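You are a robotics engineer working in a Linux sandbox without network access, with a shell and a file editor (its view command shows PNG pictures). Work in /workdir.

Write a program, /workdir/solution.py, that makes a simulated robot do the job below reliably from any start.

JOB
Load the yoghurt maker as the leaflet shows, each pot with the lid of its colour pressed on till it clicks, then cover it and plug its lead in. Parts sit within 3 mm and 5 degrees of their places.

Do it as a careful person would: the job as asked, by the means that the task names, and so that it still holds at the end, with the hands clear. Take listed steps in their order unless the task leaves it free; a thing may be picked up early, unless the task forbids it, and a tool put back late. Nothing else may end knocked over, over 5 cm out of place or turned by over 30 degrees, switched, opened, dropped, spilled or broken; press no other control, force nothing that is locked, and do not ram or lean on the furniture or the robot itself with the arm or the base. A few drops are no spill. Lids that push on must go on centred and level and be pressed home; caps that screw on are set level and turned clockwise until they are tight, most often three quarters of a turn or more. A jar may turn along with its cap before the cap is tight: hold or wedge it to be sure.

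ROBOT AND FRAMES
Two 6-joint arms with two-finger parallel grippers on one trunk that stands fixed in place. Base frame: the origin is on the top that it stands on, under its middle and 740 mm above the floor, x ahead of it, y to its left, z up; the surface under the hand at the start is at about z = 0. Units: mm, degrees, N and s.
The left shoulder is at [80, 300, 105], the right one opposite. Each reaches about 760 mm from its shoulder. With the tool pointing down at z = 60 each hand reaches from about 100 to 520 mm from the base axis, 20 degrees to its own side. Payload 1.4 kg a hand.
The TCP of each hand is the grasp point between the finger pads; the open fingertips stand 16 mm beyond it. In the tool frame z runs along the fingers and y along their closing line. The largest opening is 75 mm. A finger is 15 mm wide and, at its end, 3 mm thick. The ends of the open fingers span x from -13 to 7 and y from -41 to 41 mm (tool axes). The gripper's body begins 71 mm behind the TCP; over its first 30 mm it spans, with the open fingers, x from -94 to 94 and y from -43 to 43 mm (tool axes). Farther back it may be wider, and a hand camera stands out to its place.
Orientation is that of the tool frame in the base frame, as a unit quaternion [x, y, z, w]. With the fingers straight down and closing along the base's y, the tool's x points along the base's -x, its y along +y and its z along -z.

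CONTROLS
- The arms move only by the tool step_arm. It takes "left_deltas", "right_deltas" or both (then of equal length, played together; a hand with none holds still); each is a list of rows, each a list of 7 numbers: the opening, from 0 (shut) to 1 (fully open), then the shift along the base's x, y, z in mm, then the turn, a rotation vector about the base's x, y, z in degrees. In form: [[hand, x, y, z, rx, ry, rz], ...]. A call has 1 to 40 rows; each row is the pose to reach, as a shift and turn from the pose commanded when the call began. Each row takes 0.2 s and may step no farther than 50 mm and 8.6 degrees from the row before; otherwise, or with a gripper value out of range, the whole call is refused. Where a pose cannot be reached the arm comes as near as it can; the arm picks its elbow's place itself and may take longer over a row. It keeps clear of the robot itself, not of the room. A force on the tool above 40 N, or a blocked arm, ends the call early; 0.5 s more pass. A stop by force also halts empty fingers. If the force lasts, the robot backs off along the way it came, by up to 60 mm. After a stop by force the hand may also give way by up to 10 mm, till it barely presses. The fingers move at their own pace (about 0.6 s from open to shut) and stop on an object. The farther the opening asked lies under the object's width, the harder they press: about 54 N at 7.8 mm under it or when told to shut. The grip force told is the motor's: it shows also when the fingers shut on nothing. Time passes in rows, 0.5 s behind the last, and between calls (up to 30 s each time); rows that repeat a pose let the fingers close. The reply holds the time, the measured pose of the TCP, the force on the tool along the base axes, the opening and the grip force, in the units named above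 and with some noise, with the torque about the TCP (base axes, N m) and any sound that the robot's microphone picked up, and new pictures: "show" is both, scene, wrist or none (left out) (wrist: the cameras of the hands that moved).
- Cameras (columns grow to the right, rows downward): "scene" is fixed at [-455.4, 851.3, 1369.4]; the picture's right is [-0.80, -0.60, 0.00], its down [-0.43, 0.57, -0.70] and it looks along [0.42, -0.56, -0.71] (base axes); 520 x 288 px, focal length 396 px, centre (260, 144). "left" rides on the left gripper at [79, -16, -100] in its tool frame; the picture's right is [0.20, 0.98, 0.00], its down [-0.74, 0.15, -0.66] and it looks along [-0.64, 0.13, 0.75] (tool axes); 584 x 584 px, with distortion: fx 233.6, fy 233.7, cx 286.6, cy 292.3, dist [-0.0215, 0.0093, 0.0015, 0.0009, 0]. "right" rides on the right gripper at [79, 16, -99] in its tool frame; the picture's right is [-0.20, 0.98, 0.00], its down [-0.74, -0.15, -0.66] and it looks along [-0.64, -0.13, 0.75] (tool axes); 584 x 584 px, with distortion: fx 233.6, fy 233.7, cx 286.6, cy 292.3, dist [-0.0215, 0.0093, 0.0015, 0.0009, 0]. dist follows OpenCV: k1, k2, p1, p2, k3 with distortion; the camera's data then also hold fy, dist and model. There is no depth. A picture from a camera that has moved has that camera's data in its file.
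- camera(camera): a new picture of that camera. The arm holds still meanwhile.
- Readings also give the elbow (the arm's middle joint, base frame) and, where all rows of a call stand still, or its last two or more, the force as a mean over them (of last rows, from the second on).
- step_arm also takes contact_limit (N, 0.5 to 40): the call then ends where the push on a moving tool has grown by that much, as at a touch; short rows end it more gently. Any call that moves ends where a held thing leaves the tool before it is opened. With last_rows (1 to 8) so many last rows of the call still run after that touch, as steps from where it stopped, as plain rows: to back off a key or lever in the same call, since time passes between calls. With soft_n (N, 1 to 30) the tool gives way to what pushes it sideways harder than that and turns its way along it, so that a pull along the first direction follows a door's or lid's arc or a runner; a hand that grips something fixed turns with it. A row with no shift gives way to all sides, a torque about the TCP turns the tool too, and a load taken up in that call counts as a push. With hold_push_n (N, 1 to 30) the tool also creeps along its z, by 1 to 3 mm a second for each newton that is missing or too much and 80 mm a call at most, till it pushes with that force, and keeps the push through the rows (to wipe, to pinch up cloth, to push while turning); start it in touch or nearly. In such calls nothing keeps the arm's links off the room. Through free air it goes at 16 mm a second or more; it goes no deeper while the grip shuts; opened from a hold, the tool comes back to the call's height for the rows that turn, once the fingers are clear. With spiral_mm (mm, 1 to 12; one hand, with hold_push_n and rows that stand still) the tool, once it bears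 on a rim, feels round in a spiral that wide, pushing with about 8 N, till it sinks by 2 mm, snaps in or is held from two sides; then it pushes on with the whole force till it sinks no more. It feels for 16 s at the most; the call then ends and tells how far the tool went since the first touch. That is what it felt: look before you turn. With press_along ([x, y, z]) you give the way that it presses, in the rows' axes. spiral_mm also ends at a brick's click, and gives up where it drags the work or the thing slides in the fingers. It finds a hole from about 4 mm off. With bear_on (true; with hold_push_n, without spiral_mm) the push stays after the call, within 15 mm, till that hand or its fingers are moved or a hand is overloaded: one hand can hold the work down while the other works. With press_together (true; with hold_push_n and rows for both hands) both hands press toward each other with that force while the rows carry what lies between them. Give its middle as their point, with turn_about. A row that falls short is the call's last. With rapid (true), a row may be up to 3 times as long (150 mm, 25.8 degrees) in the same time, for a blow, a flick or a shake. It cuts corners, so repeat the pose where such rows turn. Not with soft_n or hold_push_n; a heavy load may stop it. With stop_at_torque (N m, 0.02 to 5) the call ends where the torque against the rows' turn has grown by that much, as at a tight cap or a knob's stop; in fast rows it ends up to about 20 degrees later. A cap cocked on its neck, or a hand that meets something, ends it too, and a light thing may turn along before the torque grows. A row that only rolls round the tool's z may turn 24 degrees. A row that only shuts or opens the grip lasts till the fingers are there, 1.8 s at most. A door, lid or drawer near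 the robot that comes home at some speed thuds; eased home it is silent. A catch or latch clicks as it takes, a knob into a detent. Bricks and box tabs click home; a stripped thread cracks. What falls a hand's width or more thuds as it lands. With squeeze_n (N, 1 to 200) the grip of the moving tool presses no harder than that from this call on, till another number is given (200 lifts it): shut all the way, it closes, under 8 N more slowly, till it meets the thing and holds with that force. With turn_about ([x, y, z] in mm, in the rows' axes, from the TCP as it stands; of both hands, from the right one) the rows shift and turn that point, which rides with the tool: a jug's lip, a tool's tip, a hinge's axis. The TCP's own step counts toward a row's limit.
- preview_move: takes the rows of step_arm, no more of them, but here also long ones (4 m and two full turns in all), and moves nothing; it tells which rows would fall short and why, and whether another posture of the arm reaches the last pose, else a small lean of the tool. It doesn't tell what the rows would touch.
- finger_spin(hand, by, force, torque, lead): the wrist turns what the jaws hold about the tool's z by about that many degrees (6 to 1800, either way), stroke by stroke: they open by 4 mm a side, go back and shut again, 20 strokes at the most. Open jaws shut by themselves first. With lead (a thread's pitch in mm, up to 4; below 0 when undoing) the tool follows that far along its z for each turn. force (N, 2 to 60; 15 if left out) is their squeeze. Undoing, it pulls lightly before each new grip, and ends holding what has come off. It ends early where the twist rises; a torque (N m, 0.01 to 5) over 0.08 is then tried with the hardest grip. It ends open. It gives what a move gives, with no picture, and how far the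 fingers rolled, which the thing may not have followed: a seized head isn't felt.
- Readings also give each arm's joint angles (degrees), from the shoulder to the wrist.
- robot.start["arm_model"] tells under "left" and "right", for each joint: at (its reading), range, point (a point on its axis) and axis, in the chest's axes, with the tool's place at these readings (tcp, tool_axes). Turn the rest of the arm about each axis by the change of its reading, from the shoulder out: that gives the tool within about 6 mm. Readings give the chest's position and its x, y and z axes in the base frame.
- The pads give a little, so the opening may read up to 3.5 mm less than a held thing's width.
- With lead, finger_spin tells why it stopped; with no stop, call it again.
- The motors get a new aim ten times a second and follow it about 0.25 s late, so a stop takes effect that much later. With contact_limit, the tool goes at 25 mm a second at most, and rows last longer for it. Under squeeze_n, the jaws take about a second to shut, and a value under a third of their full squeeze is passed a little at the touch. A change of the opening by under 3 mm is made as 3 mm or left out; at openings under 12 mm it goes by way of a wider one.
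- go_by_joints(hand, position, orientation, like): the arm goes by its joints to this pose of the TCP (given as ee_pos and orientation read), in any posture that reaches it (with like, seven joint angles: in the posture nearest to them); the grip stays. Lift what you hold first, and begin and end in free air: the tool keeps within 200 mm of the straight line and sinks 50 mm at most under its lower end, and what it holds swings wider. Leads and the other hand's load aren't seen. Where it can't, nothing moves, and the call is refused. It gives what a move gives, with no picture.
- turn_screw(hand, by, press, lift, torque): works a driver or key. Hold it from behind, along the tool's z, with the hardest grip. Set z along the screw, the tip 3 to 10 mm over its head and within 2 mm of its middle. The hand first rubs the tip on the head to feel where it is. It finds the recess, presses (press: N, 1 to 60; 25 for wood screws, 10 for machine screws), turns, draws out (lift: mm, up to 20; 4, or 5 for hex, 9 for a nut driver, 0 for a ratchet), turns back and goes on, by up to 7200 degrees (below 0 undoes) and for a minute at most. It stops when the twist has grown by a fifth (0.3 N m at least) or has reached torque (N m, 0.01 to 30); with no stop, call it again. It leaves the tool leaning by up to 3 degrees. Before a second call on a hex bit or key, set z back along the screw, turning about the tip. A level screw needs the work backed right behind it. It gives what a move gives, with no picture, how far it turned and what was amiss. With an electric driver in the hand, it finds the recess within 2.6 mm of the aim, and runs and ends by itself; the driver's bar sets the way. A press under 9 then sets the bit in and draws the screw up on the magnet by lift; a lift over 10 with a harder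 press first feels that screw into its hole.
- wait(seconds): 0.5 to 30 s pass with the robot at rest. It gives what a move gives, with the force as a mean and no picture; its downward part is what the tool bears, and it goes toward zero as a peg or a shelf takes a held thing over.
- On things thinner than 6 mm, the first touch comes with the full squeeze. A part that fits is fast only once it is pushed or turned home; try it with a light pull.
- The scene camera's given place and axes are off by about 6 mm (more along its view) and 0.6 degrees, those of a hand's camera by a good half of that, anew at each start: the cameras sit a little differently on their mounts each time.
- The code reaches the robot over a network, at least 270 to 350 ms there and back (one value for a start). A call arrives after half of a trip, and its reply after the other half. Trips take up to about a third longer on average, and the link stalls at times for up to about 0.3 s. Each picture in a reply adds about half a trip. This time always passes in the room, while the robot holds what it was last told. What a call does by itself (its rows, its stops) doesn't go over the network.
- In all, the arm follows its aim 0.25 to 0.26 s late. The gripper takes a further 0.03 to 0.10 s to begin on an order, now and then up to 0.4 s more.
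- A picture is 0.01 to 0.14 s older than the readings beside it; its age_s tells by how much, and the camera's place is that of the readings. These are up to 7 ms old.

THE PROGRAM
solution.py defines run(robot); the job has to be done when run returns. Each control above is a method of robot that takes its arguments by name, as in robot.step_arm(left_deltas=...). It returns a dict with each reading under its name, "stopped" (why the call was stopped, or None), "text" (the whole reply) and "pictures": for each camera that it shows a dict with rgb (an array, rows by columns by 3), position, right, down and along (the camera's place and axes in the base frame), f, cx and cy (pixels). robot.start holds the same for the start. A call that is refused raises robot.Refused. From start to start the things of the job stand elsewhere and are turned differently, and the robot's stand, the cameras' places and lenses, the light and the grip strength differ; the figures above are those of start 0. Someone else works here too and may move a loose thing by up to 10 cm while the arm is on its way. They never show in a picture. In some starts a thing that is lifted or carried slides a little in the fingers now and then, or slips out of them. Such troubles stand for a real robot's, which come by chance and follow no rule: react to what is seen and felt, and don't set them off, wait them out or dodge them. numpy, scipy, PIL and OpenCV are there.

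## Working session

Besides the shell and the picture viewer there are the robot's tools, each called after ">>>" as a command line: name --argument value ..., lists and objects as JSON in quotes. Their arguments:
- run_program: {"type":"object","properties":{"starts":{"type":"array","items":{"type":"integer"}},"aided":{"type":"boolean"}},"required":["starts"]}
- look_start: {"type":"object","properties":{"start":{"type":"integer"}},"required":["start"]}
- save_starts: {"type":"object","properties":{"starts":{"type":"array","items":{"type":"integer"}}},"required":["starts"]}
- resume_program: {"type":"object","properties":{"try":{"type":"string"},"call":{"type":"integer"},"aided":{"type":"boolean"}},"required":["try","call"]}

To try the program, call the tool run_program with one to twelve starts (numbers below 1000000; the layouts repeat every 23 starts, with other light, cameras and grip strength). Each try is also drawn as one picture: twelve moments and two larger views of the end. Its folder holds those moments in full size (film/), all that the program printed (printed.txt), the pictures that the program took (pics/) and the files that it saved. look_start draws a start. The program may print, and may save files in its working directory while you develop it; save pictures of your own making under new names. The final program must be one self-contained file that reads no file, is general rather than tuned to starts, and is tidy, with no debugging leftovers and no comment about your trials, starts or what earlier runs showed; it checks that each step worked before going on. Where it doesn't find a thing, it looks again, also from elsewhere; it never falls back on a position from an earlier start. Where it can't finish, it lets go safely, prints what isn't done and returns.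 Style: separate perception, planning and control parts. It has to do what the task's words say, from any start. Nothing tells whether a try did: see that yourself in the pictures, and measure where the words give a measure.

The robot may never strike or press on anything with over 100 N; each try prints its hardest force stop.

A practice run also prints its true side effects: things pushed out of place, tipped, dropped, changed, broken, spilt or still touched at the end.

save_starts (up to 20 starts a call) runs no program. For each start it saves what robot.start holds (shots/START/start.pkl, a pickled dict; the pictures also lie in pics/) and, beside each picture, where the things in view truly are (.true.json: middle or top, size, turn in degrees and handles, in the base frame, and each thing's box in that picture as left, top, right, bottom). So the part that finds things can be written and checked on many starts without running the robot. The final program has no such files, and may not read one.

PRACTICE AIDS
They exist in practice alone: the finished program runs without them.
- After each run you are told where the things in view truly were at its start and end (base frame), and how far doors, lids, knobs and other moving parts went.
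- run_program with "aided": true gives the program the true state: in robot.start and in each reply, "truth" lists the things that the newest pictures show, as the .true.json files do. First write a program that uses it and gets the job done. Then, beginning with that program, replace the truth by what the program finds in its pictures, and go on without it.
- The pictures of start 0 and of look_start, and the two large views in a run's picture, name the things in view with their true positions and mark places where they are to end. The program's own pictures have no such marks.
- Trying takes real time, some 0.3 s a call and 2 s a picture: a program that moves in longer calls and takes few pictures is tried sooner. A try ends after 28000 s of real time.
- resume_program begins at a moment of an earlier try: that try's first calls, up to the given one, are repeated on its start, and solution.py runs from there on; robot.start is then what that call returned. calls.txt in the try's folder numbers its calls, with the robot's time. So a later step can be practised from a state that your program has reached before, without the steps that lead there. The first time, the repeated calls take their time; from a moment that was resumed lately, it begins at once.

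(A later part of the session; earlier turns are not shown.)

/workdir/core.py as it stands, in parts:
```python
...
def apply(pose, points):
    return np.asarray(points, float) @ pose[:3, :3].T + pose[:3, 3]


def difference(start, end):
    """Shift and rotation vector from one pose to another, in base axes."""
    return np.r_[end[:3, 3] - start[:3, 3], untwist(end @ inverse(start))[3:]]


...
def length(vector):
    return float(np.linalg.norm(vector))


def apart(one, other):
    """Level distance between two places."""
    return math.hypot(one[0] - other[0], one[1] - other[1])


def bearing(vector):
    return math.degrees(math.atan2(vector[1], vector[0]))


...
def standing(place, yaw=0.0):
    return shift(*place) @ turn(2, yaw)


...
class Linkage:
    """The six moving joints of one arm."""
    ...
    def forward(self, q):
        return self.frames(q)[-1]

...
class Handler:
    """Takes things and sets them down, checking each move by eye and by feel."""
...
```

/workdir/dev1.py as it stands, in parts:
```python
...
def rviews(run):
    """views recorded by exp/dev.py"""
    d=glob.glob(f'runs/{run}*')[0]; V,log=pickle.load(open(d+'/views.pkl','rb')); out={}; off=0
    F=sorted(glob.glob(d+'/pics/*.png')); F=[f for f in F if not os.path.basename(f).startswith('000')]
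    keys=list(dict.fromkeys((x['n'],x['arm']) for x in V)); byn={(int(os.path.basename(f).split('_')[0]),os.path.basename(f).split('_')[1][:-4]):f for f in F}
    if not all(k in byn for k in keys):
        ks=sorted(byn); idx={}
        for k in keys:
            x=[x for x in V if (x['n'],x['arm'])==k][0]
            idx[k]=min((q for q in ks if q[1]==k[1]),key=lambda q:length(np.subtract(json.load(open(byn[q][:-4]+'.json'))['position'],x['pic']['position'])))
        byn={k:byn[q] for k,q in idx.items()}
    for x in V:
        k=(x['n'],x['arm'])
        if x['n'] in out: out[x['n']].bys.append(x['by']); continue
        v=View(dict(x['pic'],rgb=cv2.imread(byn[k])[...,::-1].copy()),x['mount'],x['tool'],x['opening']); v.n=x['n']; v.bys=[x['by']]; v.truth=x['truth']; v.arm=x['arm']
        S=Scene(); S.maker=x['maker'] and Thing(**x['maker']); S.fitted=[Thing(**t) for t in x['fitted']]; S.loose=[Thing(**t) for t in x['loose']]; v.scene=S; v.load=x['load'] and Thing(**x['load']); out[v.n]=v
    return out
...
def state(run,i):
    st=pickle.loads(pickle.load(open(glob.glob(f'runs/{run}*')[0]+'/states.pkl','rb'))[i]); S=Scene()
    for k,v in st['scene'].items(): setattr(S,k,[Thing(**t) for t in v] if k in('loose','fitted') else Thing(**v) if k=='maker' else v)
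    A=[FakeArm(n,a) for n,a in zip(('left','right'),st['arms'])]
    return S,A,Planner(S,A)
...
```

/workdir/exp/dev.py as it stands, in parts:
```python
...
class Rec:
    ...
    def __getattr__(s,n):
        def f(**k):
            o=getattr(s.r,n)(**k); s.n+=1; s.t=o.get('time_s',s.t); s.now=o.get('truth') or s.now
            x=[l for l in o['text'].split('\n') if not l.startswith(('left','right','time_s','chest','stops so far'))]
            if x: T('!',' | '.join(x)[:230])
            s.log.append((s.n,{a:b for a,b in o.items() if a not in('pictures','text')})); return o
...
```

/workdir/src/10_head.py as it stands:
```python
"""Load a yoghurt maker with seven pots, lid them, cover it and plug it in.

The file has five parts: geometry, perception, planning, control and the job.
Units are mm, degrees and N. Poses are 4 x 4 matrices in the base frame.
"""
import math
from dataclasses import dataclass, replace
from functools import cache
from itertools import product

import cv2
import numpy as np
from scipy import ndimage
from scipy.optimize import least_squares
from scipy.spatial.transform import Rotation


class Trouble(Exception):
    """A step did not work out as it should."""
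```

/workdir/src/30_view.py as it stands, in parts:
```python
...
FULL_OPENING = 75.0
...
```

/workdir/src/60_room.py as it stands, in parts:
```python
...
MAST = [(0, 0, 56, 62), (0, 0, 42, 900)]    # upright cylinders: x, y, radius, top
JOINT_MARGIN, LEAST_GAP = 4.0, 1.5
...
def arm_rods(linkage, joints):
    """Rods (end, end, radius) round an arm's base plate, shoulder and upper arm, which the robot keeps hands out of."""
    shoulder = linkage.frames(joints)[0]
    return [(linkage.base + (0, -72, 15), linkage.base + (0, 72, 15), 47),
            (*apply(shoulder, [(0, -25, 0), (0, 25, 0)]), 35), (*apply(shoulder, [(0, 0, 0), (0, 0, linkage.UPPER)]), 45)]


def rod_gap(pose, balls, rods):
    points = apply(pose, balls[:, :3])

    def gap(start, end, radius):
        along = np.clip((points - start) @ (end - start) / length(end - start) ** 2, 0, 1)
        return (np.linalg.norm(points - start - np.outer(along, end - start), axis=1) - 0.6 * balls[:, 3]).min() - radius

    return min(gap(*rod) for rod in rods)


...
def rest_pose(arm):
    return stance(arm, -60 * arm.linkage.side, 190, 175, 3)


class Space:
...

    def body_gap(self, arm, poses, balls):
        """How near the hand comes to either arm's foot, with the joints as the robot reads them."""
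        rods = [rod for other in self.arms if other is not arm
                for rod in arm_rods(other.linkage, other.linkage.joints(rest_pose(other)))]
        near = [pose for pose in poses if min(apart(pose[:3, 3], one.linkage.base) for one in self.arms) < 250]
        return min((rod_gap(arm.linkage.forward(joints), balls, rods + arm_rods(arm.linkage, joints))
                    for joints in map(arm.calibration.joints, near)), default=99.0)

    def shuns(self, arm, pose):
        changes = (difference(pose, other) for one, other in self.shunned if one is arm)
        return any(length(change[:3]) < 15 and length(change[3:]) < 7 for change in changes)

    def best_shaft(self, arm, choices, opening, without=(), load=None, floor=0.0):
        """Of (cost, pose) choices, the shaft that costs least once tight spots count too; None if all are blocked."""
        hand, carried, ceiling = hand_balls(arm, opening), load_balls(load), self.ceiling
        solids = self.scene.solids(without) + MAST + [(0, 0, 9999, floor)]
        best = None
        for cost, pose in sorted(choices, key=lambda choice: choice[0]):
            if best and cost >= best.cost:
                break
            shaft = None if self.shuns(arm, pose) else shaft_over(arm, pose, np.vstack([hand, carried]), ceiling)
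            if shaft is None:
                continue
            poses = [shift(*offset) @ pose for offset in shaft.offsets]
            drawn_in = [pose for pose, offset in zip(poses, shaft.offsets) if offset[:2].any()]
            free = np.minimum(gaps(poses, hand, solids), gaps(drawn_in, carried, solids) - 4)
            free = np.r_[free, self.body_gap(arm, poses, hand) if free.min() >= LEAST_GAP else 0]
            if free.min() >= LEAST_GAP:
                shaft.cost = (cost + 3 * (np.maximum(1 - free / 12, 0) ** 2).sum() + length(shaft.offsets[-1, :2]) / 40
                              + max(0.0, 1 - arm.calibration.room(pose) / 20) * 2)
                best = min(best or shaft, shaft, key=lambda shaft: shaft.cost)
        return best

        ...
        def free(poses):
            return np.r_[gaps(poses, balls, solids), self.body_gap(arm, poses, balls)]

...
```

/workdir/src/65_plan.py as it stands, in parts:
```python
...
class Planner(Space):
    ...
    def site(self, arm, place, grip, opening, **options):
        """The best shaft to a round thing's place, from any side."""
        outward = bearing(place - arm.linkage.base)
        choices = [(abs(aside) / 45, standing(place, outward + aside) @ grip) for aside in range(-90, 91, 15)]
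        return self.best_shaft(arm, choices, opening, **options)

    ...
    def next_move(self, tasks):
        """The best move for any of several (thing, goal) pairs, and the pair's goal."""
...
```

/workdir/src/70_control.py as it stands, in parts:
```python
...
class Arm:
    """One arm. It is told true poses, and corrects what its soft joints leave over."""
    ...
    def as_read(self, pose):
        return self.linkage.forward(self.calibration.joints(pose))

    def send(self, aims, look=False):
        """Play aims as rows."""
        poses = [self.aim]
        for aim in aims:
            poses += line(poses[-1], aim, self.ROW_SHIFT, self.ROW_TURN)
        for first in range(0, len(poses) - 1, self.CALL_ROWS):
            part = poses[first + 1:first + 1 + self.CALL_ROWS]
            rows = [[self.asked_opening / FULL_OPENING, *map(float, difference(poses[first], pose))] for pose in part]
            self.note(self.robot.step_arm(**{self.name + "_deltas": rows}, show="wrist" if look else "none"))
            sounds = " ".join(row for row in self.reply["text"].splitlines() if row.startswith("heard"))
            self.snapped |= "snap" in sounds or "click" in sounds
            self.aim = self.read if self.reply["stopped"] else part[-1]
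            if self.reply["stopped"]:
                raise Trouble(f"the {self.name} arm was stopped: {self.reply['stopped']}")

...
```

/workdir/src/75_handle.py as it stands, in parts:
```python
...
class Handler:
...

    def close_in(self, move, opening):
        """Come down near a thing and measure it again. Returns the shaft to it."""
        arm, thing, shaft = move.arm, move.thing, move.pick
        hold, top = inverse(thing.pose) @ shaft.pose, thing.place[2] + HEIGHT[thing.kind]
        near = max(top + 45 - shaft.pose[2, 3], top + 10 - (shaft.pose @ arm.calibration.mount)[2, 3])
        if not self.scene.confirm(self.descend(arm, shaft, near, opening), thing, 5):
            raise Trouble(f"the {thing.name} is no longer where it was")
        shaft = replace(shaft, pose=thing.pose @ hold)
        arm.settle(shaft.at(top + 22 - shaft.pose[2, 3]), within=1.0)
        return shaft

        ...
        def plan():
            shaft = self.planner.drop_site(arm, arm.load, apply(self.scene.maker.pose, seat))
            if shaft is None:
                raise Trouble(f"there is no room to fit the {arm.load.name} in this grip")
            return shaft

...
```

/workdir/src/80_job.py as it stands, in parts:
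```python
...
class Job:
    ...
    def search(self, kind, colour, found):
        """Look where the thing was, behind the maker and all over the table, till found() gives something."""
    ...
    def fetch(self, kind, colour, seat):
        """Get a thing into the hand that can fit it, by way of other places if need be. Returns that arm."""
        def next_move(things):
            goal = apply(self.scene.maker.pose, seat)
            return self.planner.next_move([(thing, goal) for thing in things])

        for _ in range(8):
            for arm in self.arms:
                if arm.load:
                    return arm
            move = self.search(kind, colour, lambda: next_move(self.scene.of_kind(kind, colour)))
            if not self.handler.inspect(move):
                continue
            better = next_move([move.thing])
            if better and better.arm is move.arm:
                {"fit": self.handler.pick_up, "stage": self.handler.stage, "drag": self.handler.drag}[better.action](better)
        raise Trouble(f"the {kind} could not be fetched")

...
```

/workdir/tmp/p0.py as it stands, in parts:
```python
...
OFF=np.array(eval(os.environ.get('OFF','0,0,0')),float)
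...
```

```bash
cd /workdir && python3 - <<'E'
p='src/60_room.py'; s=open(p).read()
s=s.replace('''def rod_gap(pose, balls, rods):
    points = apply(pose, balls[:, :3])

    def gap(start, end, radius):
        along = np.clip((points - start) @ (end - start) / length(end - start) ** 2, 0, 1)
        return (np.linalg.norm(points - start - np.outer(along, end - start), axis=1) - 0.6 * balls[:, 3]).min() - radius

    return min(gap(*rod) for rod in rods)
''','''def rod_gap(points, sizes, start, end, radius):
    along = np.clip((points - start) @ (end - start) / length(end - start) ** 2, 0, 1)
    return (np.linalg.norm(points - start - np.outer(along, end - start), axis=1) - sizes).min() - radius
''')
s=s.replace('''(0, 72, 15), 47),
            (*apply(shoulder, [(0, -25, 0), (0, 25, 0)]), 35), (*apply(shoulder, [(0, 0, 0), (0, 0, linkage.UPPER)]), 45)]''','''(0, 72, 15), 42),
            (*apply(shoulder, [(0, -25, 0), (0, 25, 0)]), 30), (*apply(shoulder, [(0, 0, 0), (0, 0, linkage.UPPER)]), 40)]''')
a=s.index("    def body_gap("); b=s.index("    def shuns(")
s=s[:a]+'''    def body_gap(self, arm, poses, balls):
        """How near the hand comes to either arm's foot, as the robot reckons it, and the arm to the mast."""
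        resting = [rod for other in self.arms if other is not arm
                   for rod in arm_rods(other.linkage, other.linkage.joints(rest_pose(other)))]
        found = [99.0]
        for pose in poses:
            wrist = apply(pose, -Linkage.TOOL) * [1, 1, 0]
            found.append(rod_gap(np.zeros((1, 3)), MAST[1][2], arm.linkage.base, wrist, 25))
            if min(apart(pose[:3, 3], one.linkage.base) for one in self.arms) < 250:
                joints = arm.calibration.joints(pose)
                points = apply(arm.linkage.forward(joints), balls[:, :3])
                found += [rod_gap(points, 0.6 * balls[:, 3], *rod) for rod in resting + arm_rods(arm.linkage, joints)]
        return min(found)

'''+s[b:]
s=s.replace("free = np.r_[free, self.body_gap(arm, poses, hand) if free.min() >= LEAST_GAP else 0]\n            if free.min() >= LEAST_GAP:\n                shaft.cost = (cost + 3 * (np.maximum(1 - free / 12, 0) ** 2).sum() + length(shaft.offsets[-1, :2]) / 40\n",
"""body = self.body_gap(arm, poses, hand) if free.min() >= LEAST_GAP else 0.0
            if body >= LEAST_GAP:
                tightness = (np.maximum(1 - free / 12, 0) ** 2).sum() + 2 * max(0.0, 1 - body / 25) ** 2
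                shaft.cost = (cost + 3 * tightness + length(shaft.offsets[-1, :2]) / 40
""")
open(p,'w').write(s)
p='src/65_plan.py'; s=open(p).read()
s=s.replace('''        outward = bearing(place - arm.linkage.base)
        choices = [(abs(aside) / 45, standing(place, outward + aside) @ grip) for aside in range(-90, 91, 15)]''','''        outward, step = bearing(place - arm.linkage.base), 5 if apart(place, arm.linkage.base) < 160 else 15
        choices = [(abs(aside) / 45, standing(place, outward + aside) @ grip) for aside in range(-90, 91, step)]''')
open(p,'w').write(s)
p='src/70_control.py'; s=open(p).read()
s=s.replace('''    def send(self, aims, look=False):''','''    def row(self, start, end):
        return [self.asked_opening / FULL_OPENING, *map(float, difference(start, end))]

    def can_reach(self, pose):
        """Whether the robot would let the tool go straight to a true pose."""
        reply = self.robot.preview_move(**{self.name + "_deltas": [self.row(self.aim, self.as_read(pose))]})
        return "fall short" not in reply["text"]

    def send(self, aims, look=False):''')
s=s.replace("rows = [[self.asked_opening / FULL_OPENING, *map(float, difference(poses[first], pose))] for pose in part]","rows = [self.row(poses[first], pose) for pose in part]")
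s=s.replace('''            self.aim = self.read if self.reply["stopped"] else part[-1]
''','''            fell_short = re.search(rf"out of reach[^(]*\\b{len(rows)}\\b", self.reply["text"])
            self.aim = self.read if self.reply["stopped"] or fell_short else part[-1]
''')
s=s.replace('''        for first in range(0, len(poses) - 1, self.CALL_ROWS):
            part = poses[first + 1:first + 1 + self.CALL_ROWS]
            rows = [self.row(poses[first], pose) for pose in part]''','''        for first in range(1, len(poses), self.CALL_ROWS):
            part = poses[first:first + self.CALL_ROWS]
            rows = [self.row(poses[first - 1], pose) for pose in part]''')
open(p,'w').write(s)
p='src/10_head.py'; s=open(p).read()
s=s.replace("import math\n","import math\nimport re\n"); open(p,'w').write(s)
p='src/75_handle.py'; s=open(p).read()
s=s.replace('''    def close_in(self''','''    def vetted(self, arm, plan):
        """The best move that plan() gives, leaving out any that the robot would not let this hovering arm make."""
        while (move := plan()) and move.arm is arm and not arm.can_reach(move.pick.pose):
            self.planner.shunned.append((arm, move.pick.pose))
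        return move

    def close_in(self''')
open(p,'w').write(s)
p='src/80_job.py'; s=open(p).read()
s=s.replace("better = next_move([move.thing])","better = self.handler.vetted(move.arm, lambda: next_move([move.thing]))")
open(p,'w').write(s)
p='exp/dev.py'; s=open(p).read()
s=s.replace("x=[l for l in o['text'].split('\\n') if not l.startswith(('left','right','time_s','chest','stops so far'))]","x=[l for l in o['text'].split('\\n') if not l.startswith(('left_','right_','time_s','chest','stops so far','every row'))]")
open(p,'w').write(s)
E
(OFF=-14,0,0 ./py tmp/p0.py 0 1 2 3 4 5 6 7 8 9 10 11 > tmp/o1.txt 2>&1 &) ; sleep 1; OFF=-14,0,0 ./py tmp/p0.py 12 13 14 15 16 17 18 19 20 21 22; sleep 25; cat tmp/o1.txt
```

```text
12 turn-150 s0.0 s0.0 s0.0 s0.0 15 15 5 35 15 15 15 | 15 15 15 20 15 15 25 | 20 | plug l t3/-40 c4.3 13s
13 turn0 30 15 15 20 15 15 20 | 30 15 15 45(10) 15 20 D35 | l64>15 | plug l t5/-53 c7.1 7s
14 turn0 15 15 15 20 15 15 15 | 30 15 35 45(11) 15 15 25 | l60>15 | plug l t5/-53 c7.1 8s
15 turn0 15 15 20 25 15 15 20 | 15 15 15 15 15 15 l35>15 | 35 | plug r t3/-42 c3.6 12s
16 turn0 10 15 15 25 15 15 15 | 15 15 15 20 15 20 20 | 35 | plug r t3/-42 c3.6 12s
17 turn0 5 15 15 15 15 15 15 | 15 15 15 15 15 30 35 | 35 | plug r t3/-42 c3.6 15s
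18 turn0 15 15 10 25 15 15 15 | 15 15 15 25 15 15 25 | 35 | plug r t5/-49 c3.9 14s
19 turn0 15 15 10 20 15 15 20 | 15 15 20 5 15 20 35 | 30 | plug r t3/-42 c3.6 9s
20 turn0 15 15 15 25 15 15 10 | 15 15 20 30 15 15 l15>15 | 30 | plug r t5/-49 c3.9 13s
21 turn20 s0.0 30 15 15 25 15 15 20 | 25 15 15 40 15 15 D35 | l72>20 | plug l t5/-52 c11.0 9s
22 turn0 15 15 15 15 25 25 | D40(9) 20 15 35 15 15 15 | l60>15 | plug l t5/-43 c6.6 9s
0 turn-100 s0.0 s0.0 s0.0 15 15 10 20 15 15 20 | 15 15 10 30(9) 15 15 35 | 30 | plug r t3/-42 c3.1 12s
1 turn0 15 15 15 20 15 15 20 | 15 15 15 15 15 20 5 | 35 | plug r t3/-42 c3.6 12s
2 turn0 15 15 10 15 15 15 15 | 15 15 15 15 30 30 35 | 35 | plug r t3/-42 c3.6 9s
3 turn0 15 15 15 20 15 15 5 | 15 15 15 30 15 35 45(9) | 30 | plug r t3/-42 c3.6 10s
4 turn0 10 15 25 25 15 15 15 | 15 15 15 35 15 15 15 | 40 | plug r t3/-42 c3.6 13s
5 turn0 15 15 15 15 15 15 5 | 15 15 15 30 15 15 15 | 35 | plug r t3/-42 c3.6 16s
6 turn-110 s0.0 s0.0 s0.0 15 15 15 25 15 15 15 | 30 15 15 30 20 20 20 | 35 | plug r t3/-42 c3.3 19s
7 turn0 20 15 15 25 15 15 25 | 35 25 25 35 15 15 15 | l60>15 | plug l t5/-53 c7.1 10s
8 turn100 s0.0 s0.0 s0.0 35 15 15 20 15 15 15 | 45(9) 15 15 5 30 5(10) | 25 | plug r t3/-42 c4.1 13s
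9 turn0 10 15 15 25 15 15 r30>15 | 15 20 20 35 15 25 45(9) | l60>15 | plug l t5/-43 c6.6 7s
10 turn0 15 20 25 10 15 15 15 | 45 15 15 30 15 15 15 | 30 | plug r t3/-42 c3.6 12s
11 turn0 15 15 20 35 15 15 15 | 15 15 20 40 15 10 10 | 35 | plug r t3/-42 c3.6 10s
```

```bash
cd /workdir
./mk
```

```text
(no output)
```

>>> run_program --starts '[0,4,7,8,9,12,21]' --aided true

```text
start 0: the program ran to its end; ended at 1282 s after 705 calls; force stops 0; side effects: none; picture: runs/026_start0/film.png
truly, at the start (base frame, mm): yoghurt maker middle [265.0, -302.0, 26.0], turned -8.0 degrees; plain yoghurt pot middle [523.0, -390.0, 32.0], turned -179.0 degrees; damson yoghurt pot middle [516.0, -531.0, 32.0], turned 77.0 degrees; quince yoghurt pot middle [536.0, -301.0, 32.0], turned -174.0 degrees; damson yoghurt pot middle [256.0, -509.0, 32.0], turned -35.0 degrees; quince yoghurt pot middle [398.0, -483.0, 32.0], turned -178.0 degrees; damson yoghurt pot middle [325.0, -618.0, 32.0], turned -151.0 degrees; quince yoghurt pot middle [450.0, -658.0, 32.0], turned 9.0 degrees; clear cover middle [532.0, 22.0, 42.0], turned -87.0 degrees; white pot lid middle [115.0, -119.0, 8.0], turned 88.0 degrees; purple pot lid middle [136.0, 213.0, 8.0], turned 157.0 degrees; yellow pot lid middle [340.0, -21.0, 8.0], turned 10.0 degrees; purple pot lid middle [272.0, 75.0, 8.0], turned 78.0 degrees; yellow pot lid middle [157.0, -634.0, 8.0], turned 173.0 degrees; purple pot lid middle [459.0, -210.0, 8.0], turned -87.0 degrees; yellow pot lid middle [350.0, 219.0, 8.0], turned -57.0 degrees
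truly, at the end (base frame, mm): yoghurt maker middle [294.0, -298.0, 26.0], turned -106.0 degrees; plain yoghurt pot middle [294.0, -306.0, 56.0], turned -169.0 degrees; quince yoghurt pot middle [225.0, -323.0, 56.0], turned 162.0 degrees; damson yoghurt pot middle [244.0, -254.0, 56.0], turned 11.0 degrees; quince yoghurt pot middle [313.0, -236.0, 56.0], turned -106.0 degrees; damson yoghurt pot middle [275.0, -374.0, 56.0], turned -112.0 degrees; quince yoghurt pot middle [346.0, -357.0, 56.0], turned 40.0 degrees; clear cover middle [296.0, -306.0, 86.0], turned -124.0 degrees; white pot lid middle [294.0, -306.0, 84.0], turned 44.0 degrees; purple pot lid middle [364.0, -287.0, 84.0], turned 17.0 degrees; yellow pot lid middle [225.0, -323.0, 84.0], turned -44.0 degrees; purple pot lid middle [244.0, -254.0, 84.0], turned 30.0 degrees; yellow pot lid middle [313.0, -236.0, 84.0], turned -99.0 degrees; purple pot lid middle [275.0, -374.0, 84.0], turned -120.0 degrees; yellow pot lid middle [346.0, -357.0, 84.0], turned -130.0 degrees; lead plug middle [334.0, -164.0, 23.0], turned 164.0 degrees
152 load_pot ('purple', 2) the purple pot is no longer where it was
The maker is loaded, covered and plugged in.
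calls 705 time 1282.2 cpu 117

start 4: the program ran to its end; ended at 1246 s after 615 calls; force stops 0; side effects: none; picture: runs/026_start4/film.png
truly, at the start (base frame, mm): yoghurt maker middle [352.0, -292.0, 26.0], turned -90.0 degrees; plain yoghurt pot middle [170.0, -315.0, 32.0], turned 54.0 degrees; damson yoghurt pot middle [165.0, -687.0, 32.0], turned 104.0 degrees; quince yoghurt pot middle [252.0, -481.0, 32.0], turned -87.0 degrees; damson yoghurt pot middle [509.0, -620.0, 32.0], turned -8.0 degrees; quince yoghurt pot middle [137.0, -503.0, 32.0], turned 89.0 degrees; damson yoghurt pot middle [555.0, -540.0, 32.0], turned -72.0 degrees; quince yoghurt pot middle [471.0, -469.0, 32.0], turned -76.0 degrees; clear cover middle [556.0, 63.0, 42.0], turned -94.0 degrees; white pot lid middle [355.0, 71.0, 8.0], turned -74.0 degrees; purple pot lid middle [168.0, -33.0, 8.0], turned 158.0 degrees; yellow pot lid middle [274.0, -55.0, 8.0], turned -116.0 degrees; purple pot lid middle [149.0, -127.0, 8.0], turned -153.0 degrees; yellow pot lid middle [361.0, -688.0, 8.0], turned 153.0 degrees; purple pot lid middle [328.0, 227.0, 8.0], turned -125.0 degrees; yellow pot lid middle [142.0, 118.0, 8.0], turned -148.0 degrees
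truly, at the end (base frame, mm): yoghurt maker middle [353.0, -293.0, 26.0], turned -90.0 degrees; damson yoghurt pot middle [354.0, -373.0, 56.0], turned -105.0 degrees; quince yoghurt pot middle [292.0, -336.0, 56.0], turned -63.0 degrees; clear cover middle [356.0, -300.0, 86.0], turned -131.0 degrees; white pot lid middle [354.0, -300.0, 84.0], turned -126.0 degrees; purple pot lid middle [292.0, -265.0, 84.0], turned 98.0 degrees; purple pot lid middle [354.0, -373.0, 84.0], turned 114.0 degrees; yellow pot lid middle [292.0, -336.0, 84.0], turned 138.0 degrees
31 load_pot ('white', 0) the white pot is no longer where it was
The maker is loaded, covered and plugged in.
calls 615 time 1245.8 cpu 207

start 7: the program ran to its end; ended at 831 s after 526 calls; force stops 0; side effects: none; picture: runs/026_start7/film.png
truly, at the start (base frame, mm): yoghurt maker middle [396.0, 180.0, 26.0], turned -135.0 degrees; plain yoghurt pot middle [318.0, -160.0, 32.0], turned -103.0 degrees; damson yoghurt pot middle [184.0, 212.0, 32.0], turned 165.0 degrees; quince yoghurt pot middle [221.0, 94.0, 32.0], turned -159.0 degrees; damson yoghurt pot middle [86.0, -82.0, 32.0], turned -55.0 degrees; damson yoghurt pot middle [195.0, -1.0, 32.0], turned -28.0 degrees; quince yoghurt pot middle [304.0, -29.0, 32.0], turned -100.0 degrees; clear cover middle [752.0, 298.0, 42.0], turned -136.0 degrees; white pot lid middle [540.0, 694.0, 8.0], turned -22.0 degrees; purple pot lid middle [593.0, 391.0, 8.0], turned 68.0 degrees; yellow pot lid middle [318.0, 345.0, 8.0], turned -51.0 degrees; purple pot lid middle [651.0, 505.0, 8.0], turned 123.0 degrees; yellow pot lid middle [390.0, -78.0, 8.0], turned -95.0 degrees; purple pot lid middle [592.0, 104.0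, 8.0], turned -11.0 degrees; yellow pot lid middle [471.0, 499.0, 8.0], turned 29.0 degrees; lead plug middle [464.0, 356.0, 8.0], turned 45.0 degrees
truly, at the end (base frame, mm): yoghurt maker middle [396.0, 180.0, 26.0], turned -135.0 degrees; plain yoghurt pot middle [392.0, 173.0, 56.0], turned -64.0 degrees; damson yoghurt pot middle [342.0, 123.0, 56.0], turned 134.0 degrees; quince yoghurt pot middle [322.0, 192.0, 56.0], turned -143.0 degrees; damson yoghurt pot middle [373.0, 243.0, 56.0], turned 54.0 degrees; quince yoghurt pot middle [29.0, 103.0, 32.0], turned 154.0 degrees; damson yoghurt pot middle [461.0, 155.0, 56.0], turned 19.0 degrees; quince yoghurt pot middle [443.0, 224.0, 56.0], turned -87.0 degrees; clear cover middle [752.0, 298.0, 42.0], turned -136.0 degrees; white pot lid middle [540.0, 694.0, 8.0], turned -22.0 degrees; purple pot lid middle [593.0, 391.0, 8.0], turned 68.0 degrees; yellow pot lid middle [318.0, 345.0, 8.0], turned -51.0 degrees; purple pot lid middle [651.0, 505.0, 8.0], turned 123.0 degrees; yellow pot lid middle [390.0, -78.0, 8.0], turned -95.0 degrees; purple pot lid middle [592.0, 104.0, 8.0], turned -11.0 degrees; yellow pot lid middle [471.0, 499.0, 8.0], turned 29.0 degrees
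83 load_pot ('purple', 2) the left arm was stopped: stopped in row 4 (left hand): the held thing left the tool; the commanded 
325 load_pot ('yellow', 5) the fingers met something on their way to the pot
374 load_pot ('yellow', 5) the fingers met something on their way to the pot
423 load_pot ('yellow', 5) the fingers met something on their way to the pot
473 load_pot ('yellow', 5) the fingers met something on their way to the pot
522 load_pot ('yellow', 5) the fingers met something on their way to the pot
Could not put a yellow pot in well 5: the fingers met something on their way to the pot.
Not done: put a yellow pot in well 5; press a white lid on the pot in well 0; press a purple lid on the pot in well 2; press a purple lid on the pot in well 4; press a purple lid on the pot in well 6; press a yellow lid on the pot in well 1; press a yellow lid on the pot in well 3; press a yellow lid on the pot in well 5; put the cover on; plug the lead in.
calls 526 time 830.8 cpu 75

start 8: the program ran to its end; ended at 2181 s after 770 calls; force stops 0; side effects: none; picture: runs/026_start8/film.png
truly, at the start (base frame, mm): yoghurt maker middle [411.0, -295.0, 26.0], turned -176.0 degrees; plain yoghurt pot middle [533.0, -651.0, 32.0], turned -86.0 degrees; damson yoghurt pot middle [353.0, -511.0, 32.0], turned -98.0 degrees; quince yoghurt pot middle [403.0, -626.0, 32.0], turned -72.0 degrees; damson yoghurt pot middle [131.0, -606.0, 32.0], turned 72.0 degrees; quince yoghurt pot middle [243.0, -659.0, 32.0], turned 65.0 degrees; damson yoghurt pot middle [487.0, -574.0, 32.0], turned -94.0 degrees; quince yoghurt pot middle [452.0, -482.0, 32.0], turned -27.0 degrees; clear cover middle [511.0, 25.0, 42.0], turned -94.0 degrees; white pot lid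 middle [475.0, 211.0, 8.0], turned 138.0 degrees; purple pot lid middle [340.0, 46.0, 8.0], turned -78.0 degrees; yellow pot lid middle [131.0, -399.0, 8.0], turned 96.0 degrees; purple pot lid middle [182.0, 90.0, 8.0], turned -15.0 degrees; yellow pot lid middle [344.0, 189.0, 8.0], turned 80.0 degrees; cactus middle [645.0, 290.0, 81.0], turned -56.0 degrees; black lead middle [619.0, -43.0, 14.0]
truly, at the end (base frame, mm): yoghurt maker middle [396.0, -296.0, 26.0], turned -79.0 degrees; plain yoghurt pot middle [401.0, -302.0, 56.0], turned -50.0 degrees; damson yoghurt pot middle [414.0, -373.0, 56.0], turned -105.0 degrees; quince yoghurt pot middle [346.0, -350.0, 56.0], turned -68.0 degrees; damson yoghurt pot middle [331.0, -279.0, 56.0], turned 154.0 degrees; quince yoghurt pot middle [386.0, -231.0, 56.0], turned 140.0 degrees; damson yoghurt pot middle [453.0, -255.0, 56.0], turned -55.0 degrees; quince yoghurt pot middle [469.0, -325.0, 56.0], turned 11.0 degrees; clear cover middle [511.0, 25.0, 42.0], turned -94.0 degrees; white pot lid middle [401.0, -302.0, 84.0], turned 101.0 degrees; purple pot lid middle [453.0, -255.0, 84.0], turned -102.0 degrees; yellow pot lid middle [386.0, -231.0, 84.0], turned -106.0 degrees; purple pot lid middle [414.0, -373.0, 84.0], turned -156.0 degrees; yellow pot lid middle [131.0, -399.0, 8.0], turned 96.0 degrees; purple pot lid middle [331.0, -279.0, 84.0], turned -85.0 degrees; yellow pot lid middle [346.0, -350.0, 84.0], turned 9.0 degrees
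594 lid_pot ('yellow', 5) the lid could not be fetched
634 lid_pot ('yellow', 5) no yellow lid is to be found within reach
678 lid_pot ('yellow', 5) no yellow lid is to be found within reach
729 lid_pot ('yellow', 5) no yellow lid is to be found within reach
767 lid_pot ('yellow', 5) no yellow lid is to be found within reach
Could not press a yellow lid on the pot in well 5: no yellow lid is to be found within reach.
Not done: press a yellow lid on the pot in well 5; put the cover on; plug the lead in.
calls 770 time 2180.8 cpu 640

start 9: the program ran to its end; ended at 1350 s after 730 calls; force stops 1, the hardest at 40 N; side effects: none; picture: runs/026_start9/film.png
truly, at the start (base frame, mm): yoghurt maker middle [396.0, 110.0, 26.0], turned -135.0 degrees; plain yoghurt pot middle [109.0, 110.0, 32.0], turned -56.0 degrees; damson yoghurt pot middle [291.0, -62.0, 32.0], turned 173.0 degrees; quince yoghurt pot middle [222.0, 211.0, 32.0], turned 41.0 degrees; damson yoghurt pot middle [514.0, -17.0, 32.0], turned -114.0 degrees; quince yoghurt pot middle [138.0, 5.0, 32.0], turned -174.0 degrees; damson yoghurt pot middle [196.0, -99.0, 32.0], turned -152.0 degrees; quince yoghurt pot middle [49.0, -88.0, 32.0], turned -69.0 degrees; clear cover middle [769.0, 231.0, 42.0], turned -129.0 degrees; white pot lid middle [323.0, 357.0, 8.0], turned 145.0 degrees; purple pot lid middle [579.0, 367.0, 8.0], turned -170.0 degrees; yellow pot lid middle [435.0, 488.0, 8.0], turned 160.0 degrees; purple pot lid middle [494.0, 588.0, 8.0], turned 84.0 degrees; yellow pot lid middle [331.0, -174.0, 8.0], turned 150.0 degrees; purple pot lid middle [664.0, 406.0, 8.0], turned 48.0 degrees; yellow pot lid middle [678.0, 576.0, 8.0], turned -106.0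 degrees
truly, at the end (base frame, mm): yoghurt maker middle [396.0, 110.0, 26.0], turned -135.0 degrees; plain yoghurt pot middle [391.0, 102.0, 56.0], turned -11.0 degrees; damson yoghurt pot middle [374.0, 172.0, 56.0], turned -166.0 degrees; quince yoghurt pot middle [324.0, 121.0, 56.0], turned 66.0 degrees; damson yoghurt pot middle [463.0, 83.0, 56.0], turned -108.0 degrees; quince yoghurt pot middle [443.0, 154.0, 56.0], turned -148.0 degrees; damson yoghurt pot middle [341.0, 53.0, 56.0], turned -123.0 degrees; quince yoghurt pot middle [412.0, 32.0, 56.0], turned 45.0 degrees; clear cover middle [369.0, 390.0, 42.0], turned -102.0 degrees; white pot lid middle [391.0, 102.0, 84.0], turned 88.0 degrees; purple pot lid middle [341.0, 53.0, 84.0], turned 141.0 degrees; yellow pot lid middle [443.0, 154.0, 84.0], turned 113.0 degrees; purple pot lid middle [374.0, 172.0, 84.0], turned 27.0 degrees; yellow pot lid middle [324.0, 121.0, 84.0], turned -169.0 degrees; purple pot lid middle [463.0, 83.0, 84.0], turned 9.0 degrees; yellow pot lid middle [412.0, 32.0, 84.0], turned -168.0 degrees
323 lid_pot ('white', 0) the left arm was stopped: stopped in row 2 (left hand): the force on the tool passed its limit at 40
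357 lid_pot ('purple', 2) the purple lid is no longer where it was
364 lid_pot ('purple', 2) the purple lid is no longer where it was
644 put_cover_on () the maker is not where it was
648 put_cover_on () the maker is not where it was
678 put_cover_on () the maker is not where it was
682 put_cover_on () the maker is not where it was
715 put_cover_on () the maker is not where it was
Could not put the cover on: the maker is not where it was.
Not done: put the cover on; plug the lead in.
calls 730 time 1349.3 cpu 164

start 12: the program ran to its end; ended at 1312 s after 713 calls; force stops 0; side effects: none; picture: runs/026_start12/film.png
truly, at the start (base frame, mm): yoghurt maker middle [375.0, 252.0, 26.0], turned 89.0 degrees; plain yoghurt pot middle [506.0, 68.0, 32.0], turned 91.0 degrees; damson yoghurt pot middle [174.0, 257.0, 32.0], turned 162.0 degrees; quince yoghurt pot middle [238.0, 43.0, 32.0], turned 152.0 degrees; damson yoghurt pot middle [393.0, 63.0, 32.0], turned -155.0 degrees; quince yoghurt pot middle [88.0, 137.0, 32.0], turned -119.0 degrees; damson yoghurt pot middle [416.0, -188.0, 32.0], turned -125.0 degrees; quince yoghurt pot middle [449.0, -20.0, 32.0], turned 91.0 degrees; clear cover middle [491.0, 586.0, 42.0], turned -87.0 degrees; white pot lid middle [233.0, 635.0, 8.0], turned -91.0 degrees; purple pot lid middle [208.0, 795.0, 8.0], turned -47.0 degrees; yellow pot lid middle [122.0, 501.0, 8.0], turned -63.0 degrees; purple pot lid middle [5.0, 604.0, 8.0], turned -144.0 degrees; yellow pot lid middle [120.0, -155.0, 8.0], turned 103.0 degrees; purple pot lid middle [298.0, 498.0, 8.0], turned -75.0 degrees; yellow pot lid middle [359.0, 792.0, 8.0], turned -147.0 degrees
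truly, at the end (base frame, mm): yoghurt maker middle [375.0, 269.0, 26.0], turned -57.0 degrees; damson yoghurt pot middle [308.0, 260.0, 56.0], turned 135.0 degrees; clear cover middle [491.0, 587.0, 42.0], turned -86.0 degrees; yellow pot lid middle [348.0, 200.0, 84.0], turned -163.0 degrees; purple pot lid middle [308.0, 260.0, 84.0], turned -126.0 degrees; lead plug middle [227.0, 430.0, 8.0], turned 90.0 degrees; black lead middle [569.0, 507.0, 14.0]
626 put_cover_on () the cover is no longer where it was
633 put_cover_on () the cover is no longer where it was
652 put_cover_on () the maker is not where it was
656 put_cover_on () the maker is not where it was
694 put_cover_on () the maker is not where it was
Could not put the cover on: the maker is not where it was.
Not done: put the cover on; plug the lead in.
calls 713 time 1311.5 cpu 132

start 21: the program ran to its end; ended at 1691 s after 769 calls; force stops 0; side effects: none; picture: runs/026_start21/film.png
truly, at the start (base frame, mm): yoghurt maker middle [467.0, 180.0, 26.0], turned -135.0 degrees; plain yoghurt pot middle [53.0, 83.0, 32.0], turned -61.0 degrees; damson yoghurt pot middle [271.0, -87.0, 32.0], turned -143.0 degrees; quince yoghurt pot middle [285.0, 92.0, 32.0], turned -144.0 degrees; damson yoghurt pot middle [433.0, -77.0, 32.0], turned 6.0 degrees; quince yoghurt pot middle [236.0, 235.0, 32.0], turned -4.0 degrees; damson yoghurt pot middle [358.0, -12.0, 32.0], turned -144.0 degrees; quince yoghurt pot middle [169.0, -11.0, 32.0], turned -74.0 degrees; clear cover middle [813.0, 287.0, 42.0], turned -133.0 degrees; white pot lid middle [593.0, 423.0, 8.0], turned -141.0 degrees; purple pot lid middle [698.0, 405.0, 8.0], turned -66.0 degrees; yellow pot lid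 middle [504.0, 452.0, 8.0], turned 144.0 degrees; purple pot lid middle [370.0, 408.0, 8.0], turned 143.0 degrees; yellow pot lid middle [142.0, -139.0, 8.0], turned -126.0 degrees; purple pot lid middle [426.0, 554.0, 8.0], turned -51.0 degrees; yellow pot lid middle [756.0, 509.0, 8.0], turned -95.0 degrees
truly, at the end (base frame, mm): yoghurt maker middle [467.0, 170.0, 26.0], turned -111.0 degrees; plain yoghurt pot middle [466.0, 162.0, 56.0], turned 28.0 degrees; damson yoghurt pot middle [440.0, 95.0, 56.0], turned -109.0 degrees; quince yoghurt pot middle [396.0, 150.0, 56.0], turned -125.0 degrees; damson yoghurt pot middle [538.0, 172.0, 56.0], turned 36.0 degrees; quince yoghurt pot middle [513.0, 106.0, 56.0], turned -23.0 degrees; damson yoghurt pot middle [420.0, 218.0, 56.0], turned -110.0 degrees; quince yoghurt pot middle [492.0, 229.0, 56.0], turned -28.0 degrees; clear cover middle [813.0, 287.0, 42.0], turned -133.0 degrees; white pot lid middle [466.0, 162.0, 84.0], turned -173.0 degrees; purple pot lid middle [538.0, 172.0, 84.0], turned -151.0 degrees; yellow pot lid middle [492.0, 229.0, 84.0], turned 101.0 degrees; purple pot lid middle [420.0, 218.0, 84.0], turned 111.0 degrees; yellow pot lid middle [396.0, 150.0, 84.0], turned 3.0 degrees; purple pot lid middle [440.0, 95.0, 84.0], turned -114.0 degrees; yellow pot lid middle [513.0, 106.0, 84.0], turned -71.0 degrees
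458 lid_pot ('yellow', 1) the yellow lid is no longer where it was
638 put_cover_on () no cover is to be found within reach
670 put_cover_on () no cover is to be found within reach
702 put_cover_on () no cover is to be found within reach
734 put_cover_on () no cover is to be found within reach
766 put_cover_on () no cover is to be found within reach
Could not put the cover on: no cover is to be found within reach.
Not done: put the cover on; plug the lead in.
calls 769 time 1690.6 cpu 135
```

```bash
cd /workdir && ls && wc -l src/* && ls runs | tail -12
```

```text
ba0.py
build.py
core.py
dev0.py
dev1.py
exp
explib.py
kin0.py
mk
mont.py
pics
py
refine.py
runs
shots
solution.py
src
start0
tmp
   21 src/10_head.py
  166 src/20_geometry.py
  220 src/30_view.py
  193 src/40_shapes.py
  205 src/45_find.py
   94 src/50_calibrate.py
  161 src/55_scene.py
  200 src/60_room.py
  179 src/65_plan.py
  132 src/70_control.py
  256 src/75_handle.py
  183 src/80_job.py
 2010 total
023_start12
023_start4
023_start7
024_start4
025_start4
026_start0
026_start12
026_start21
026_start4
026_start7
026_start8
026_start9
```

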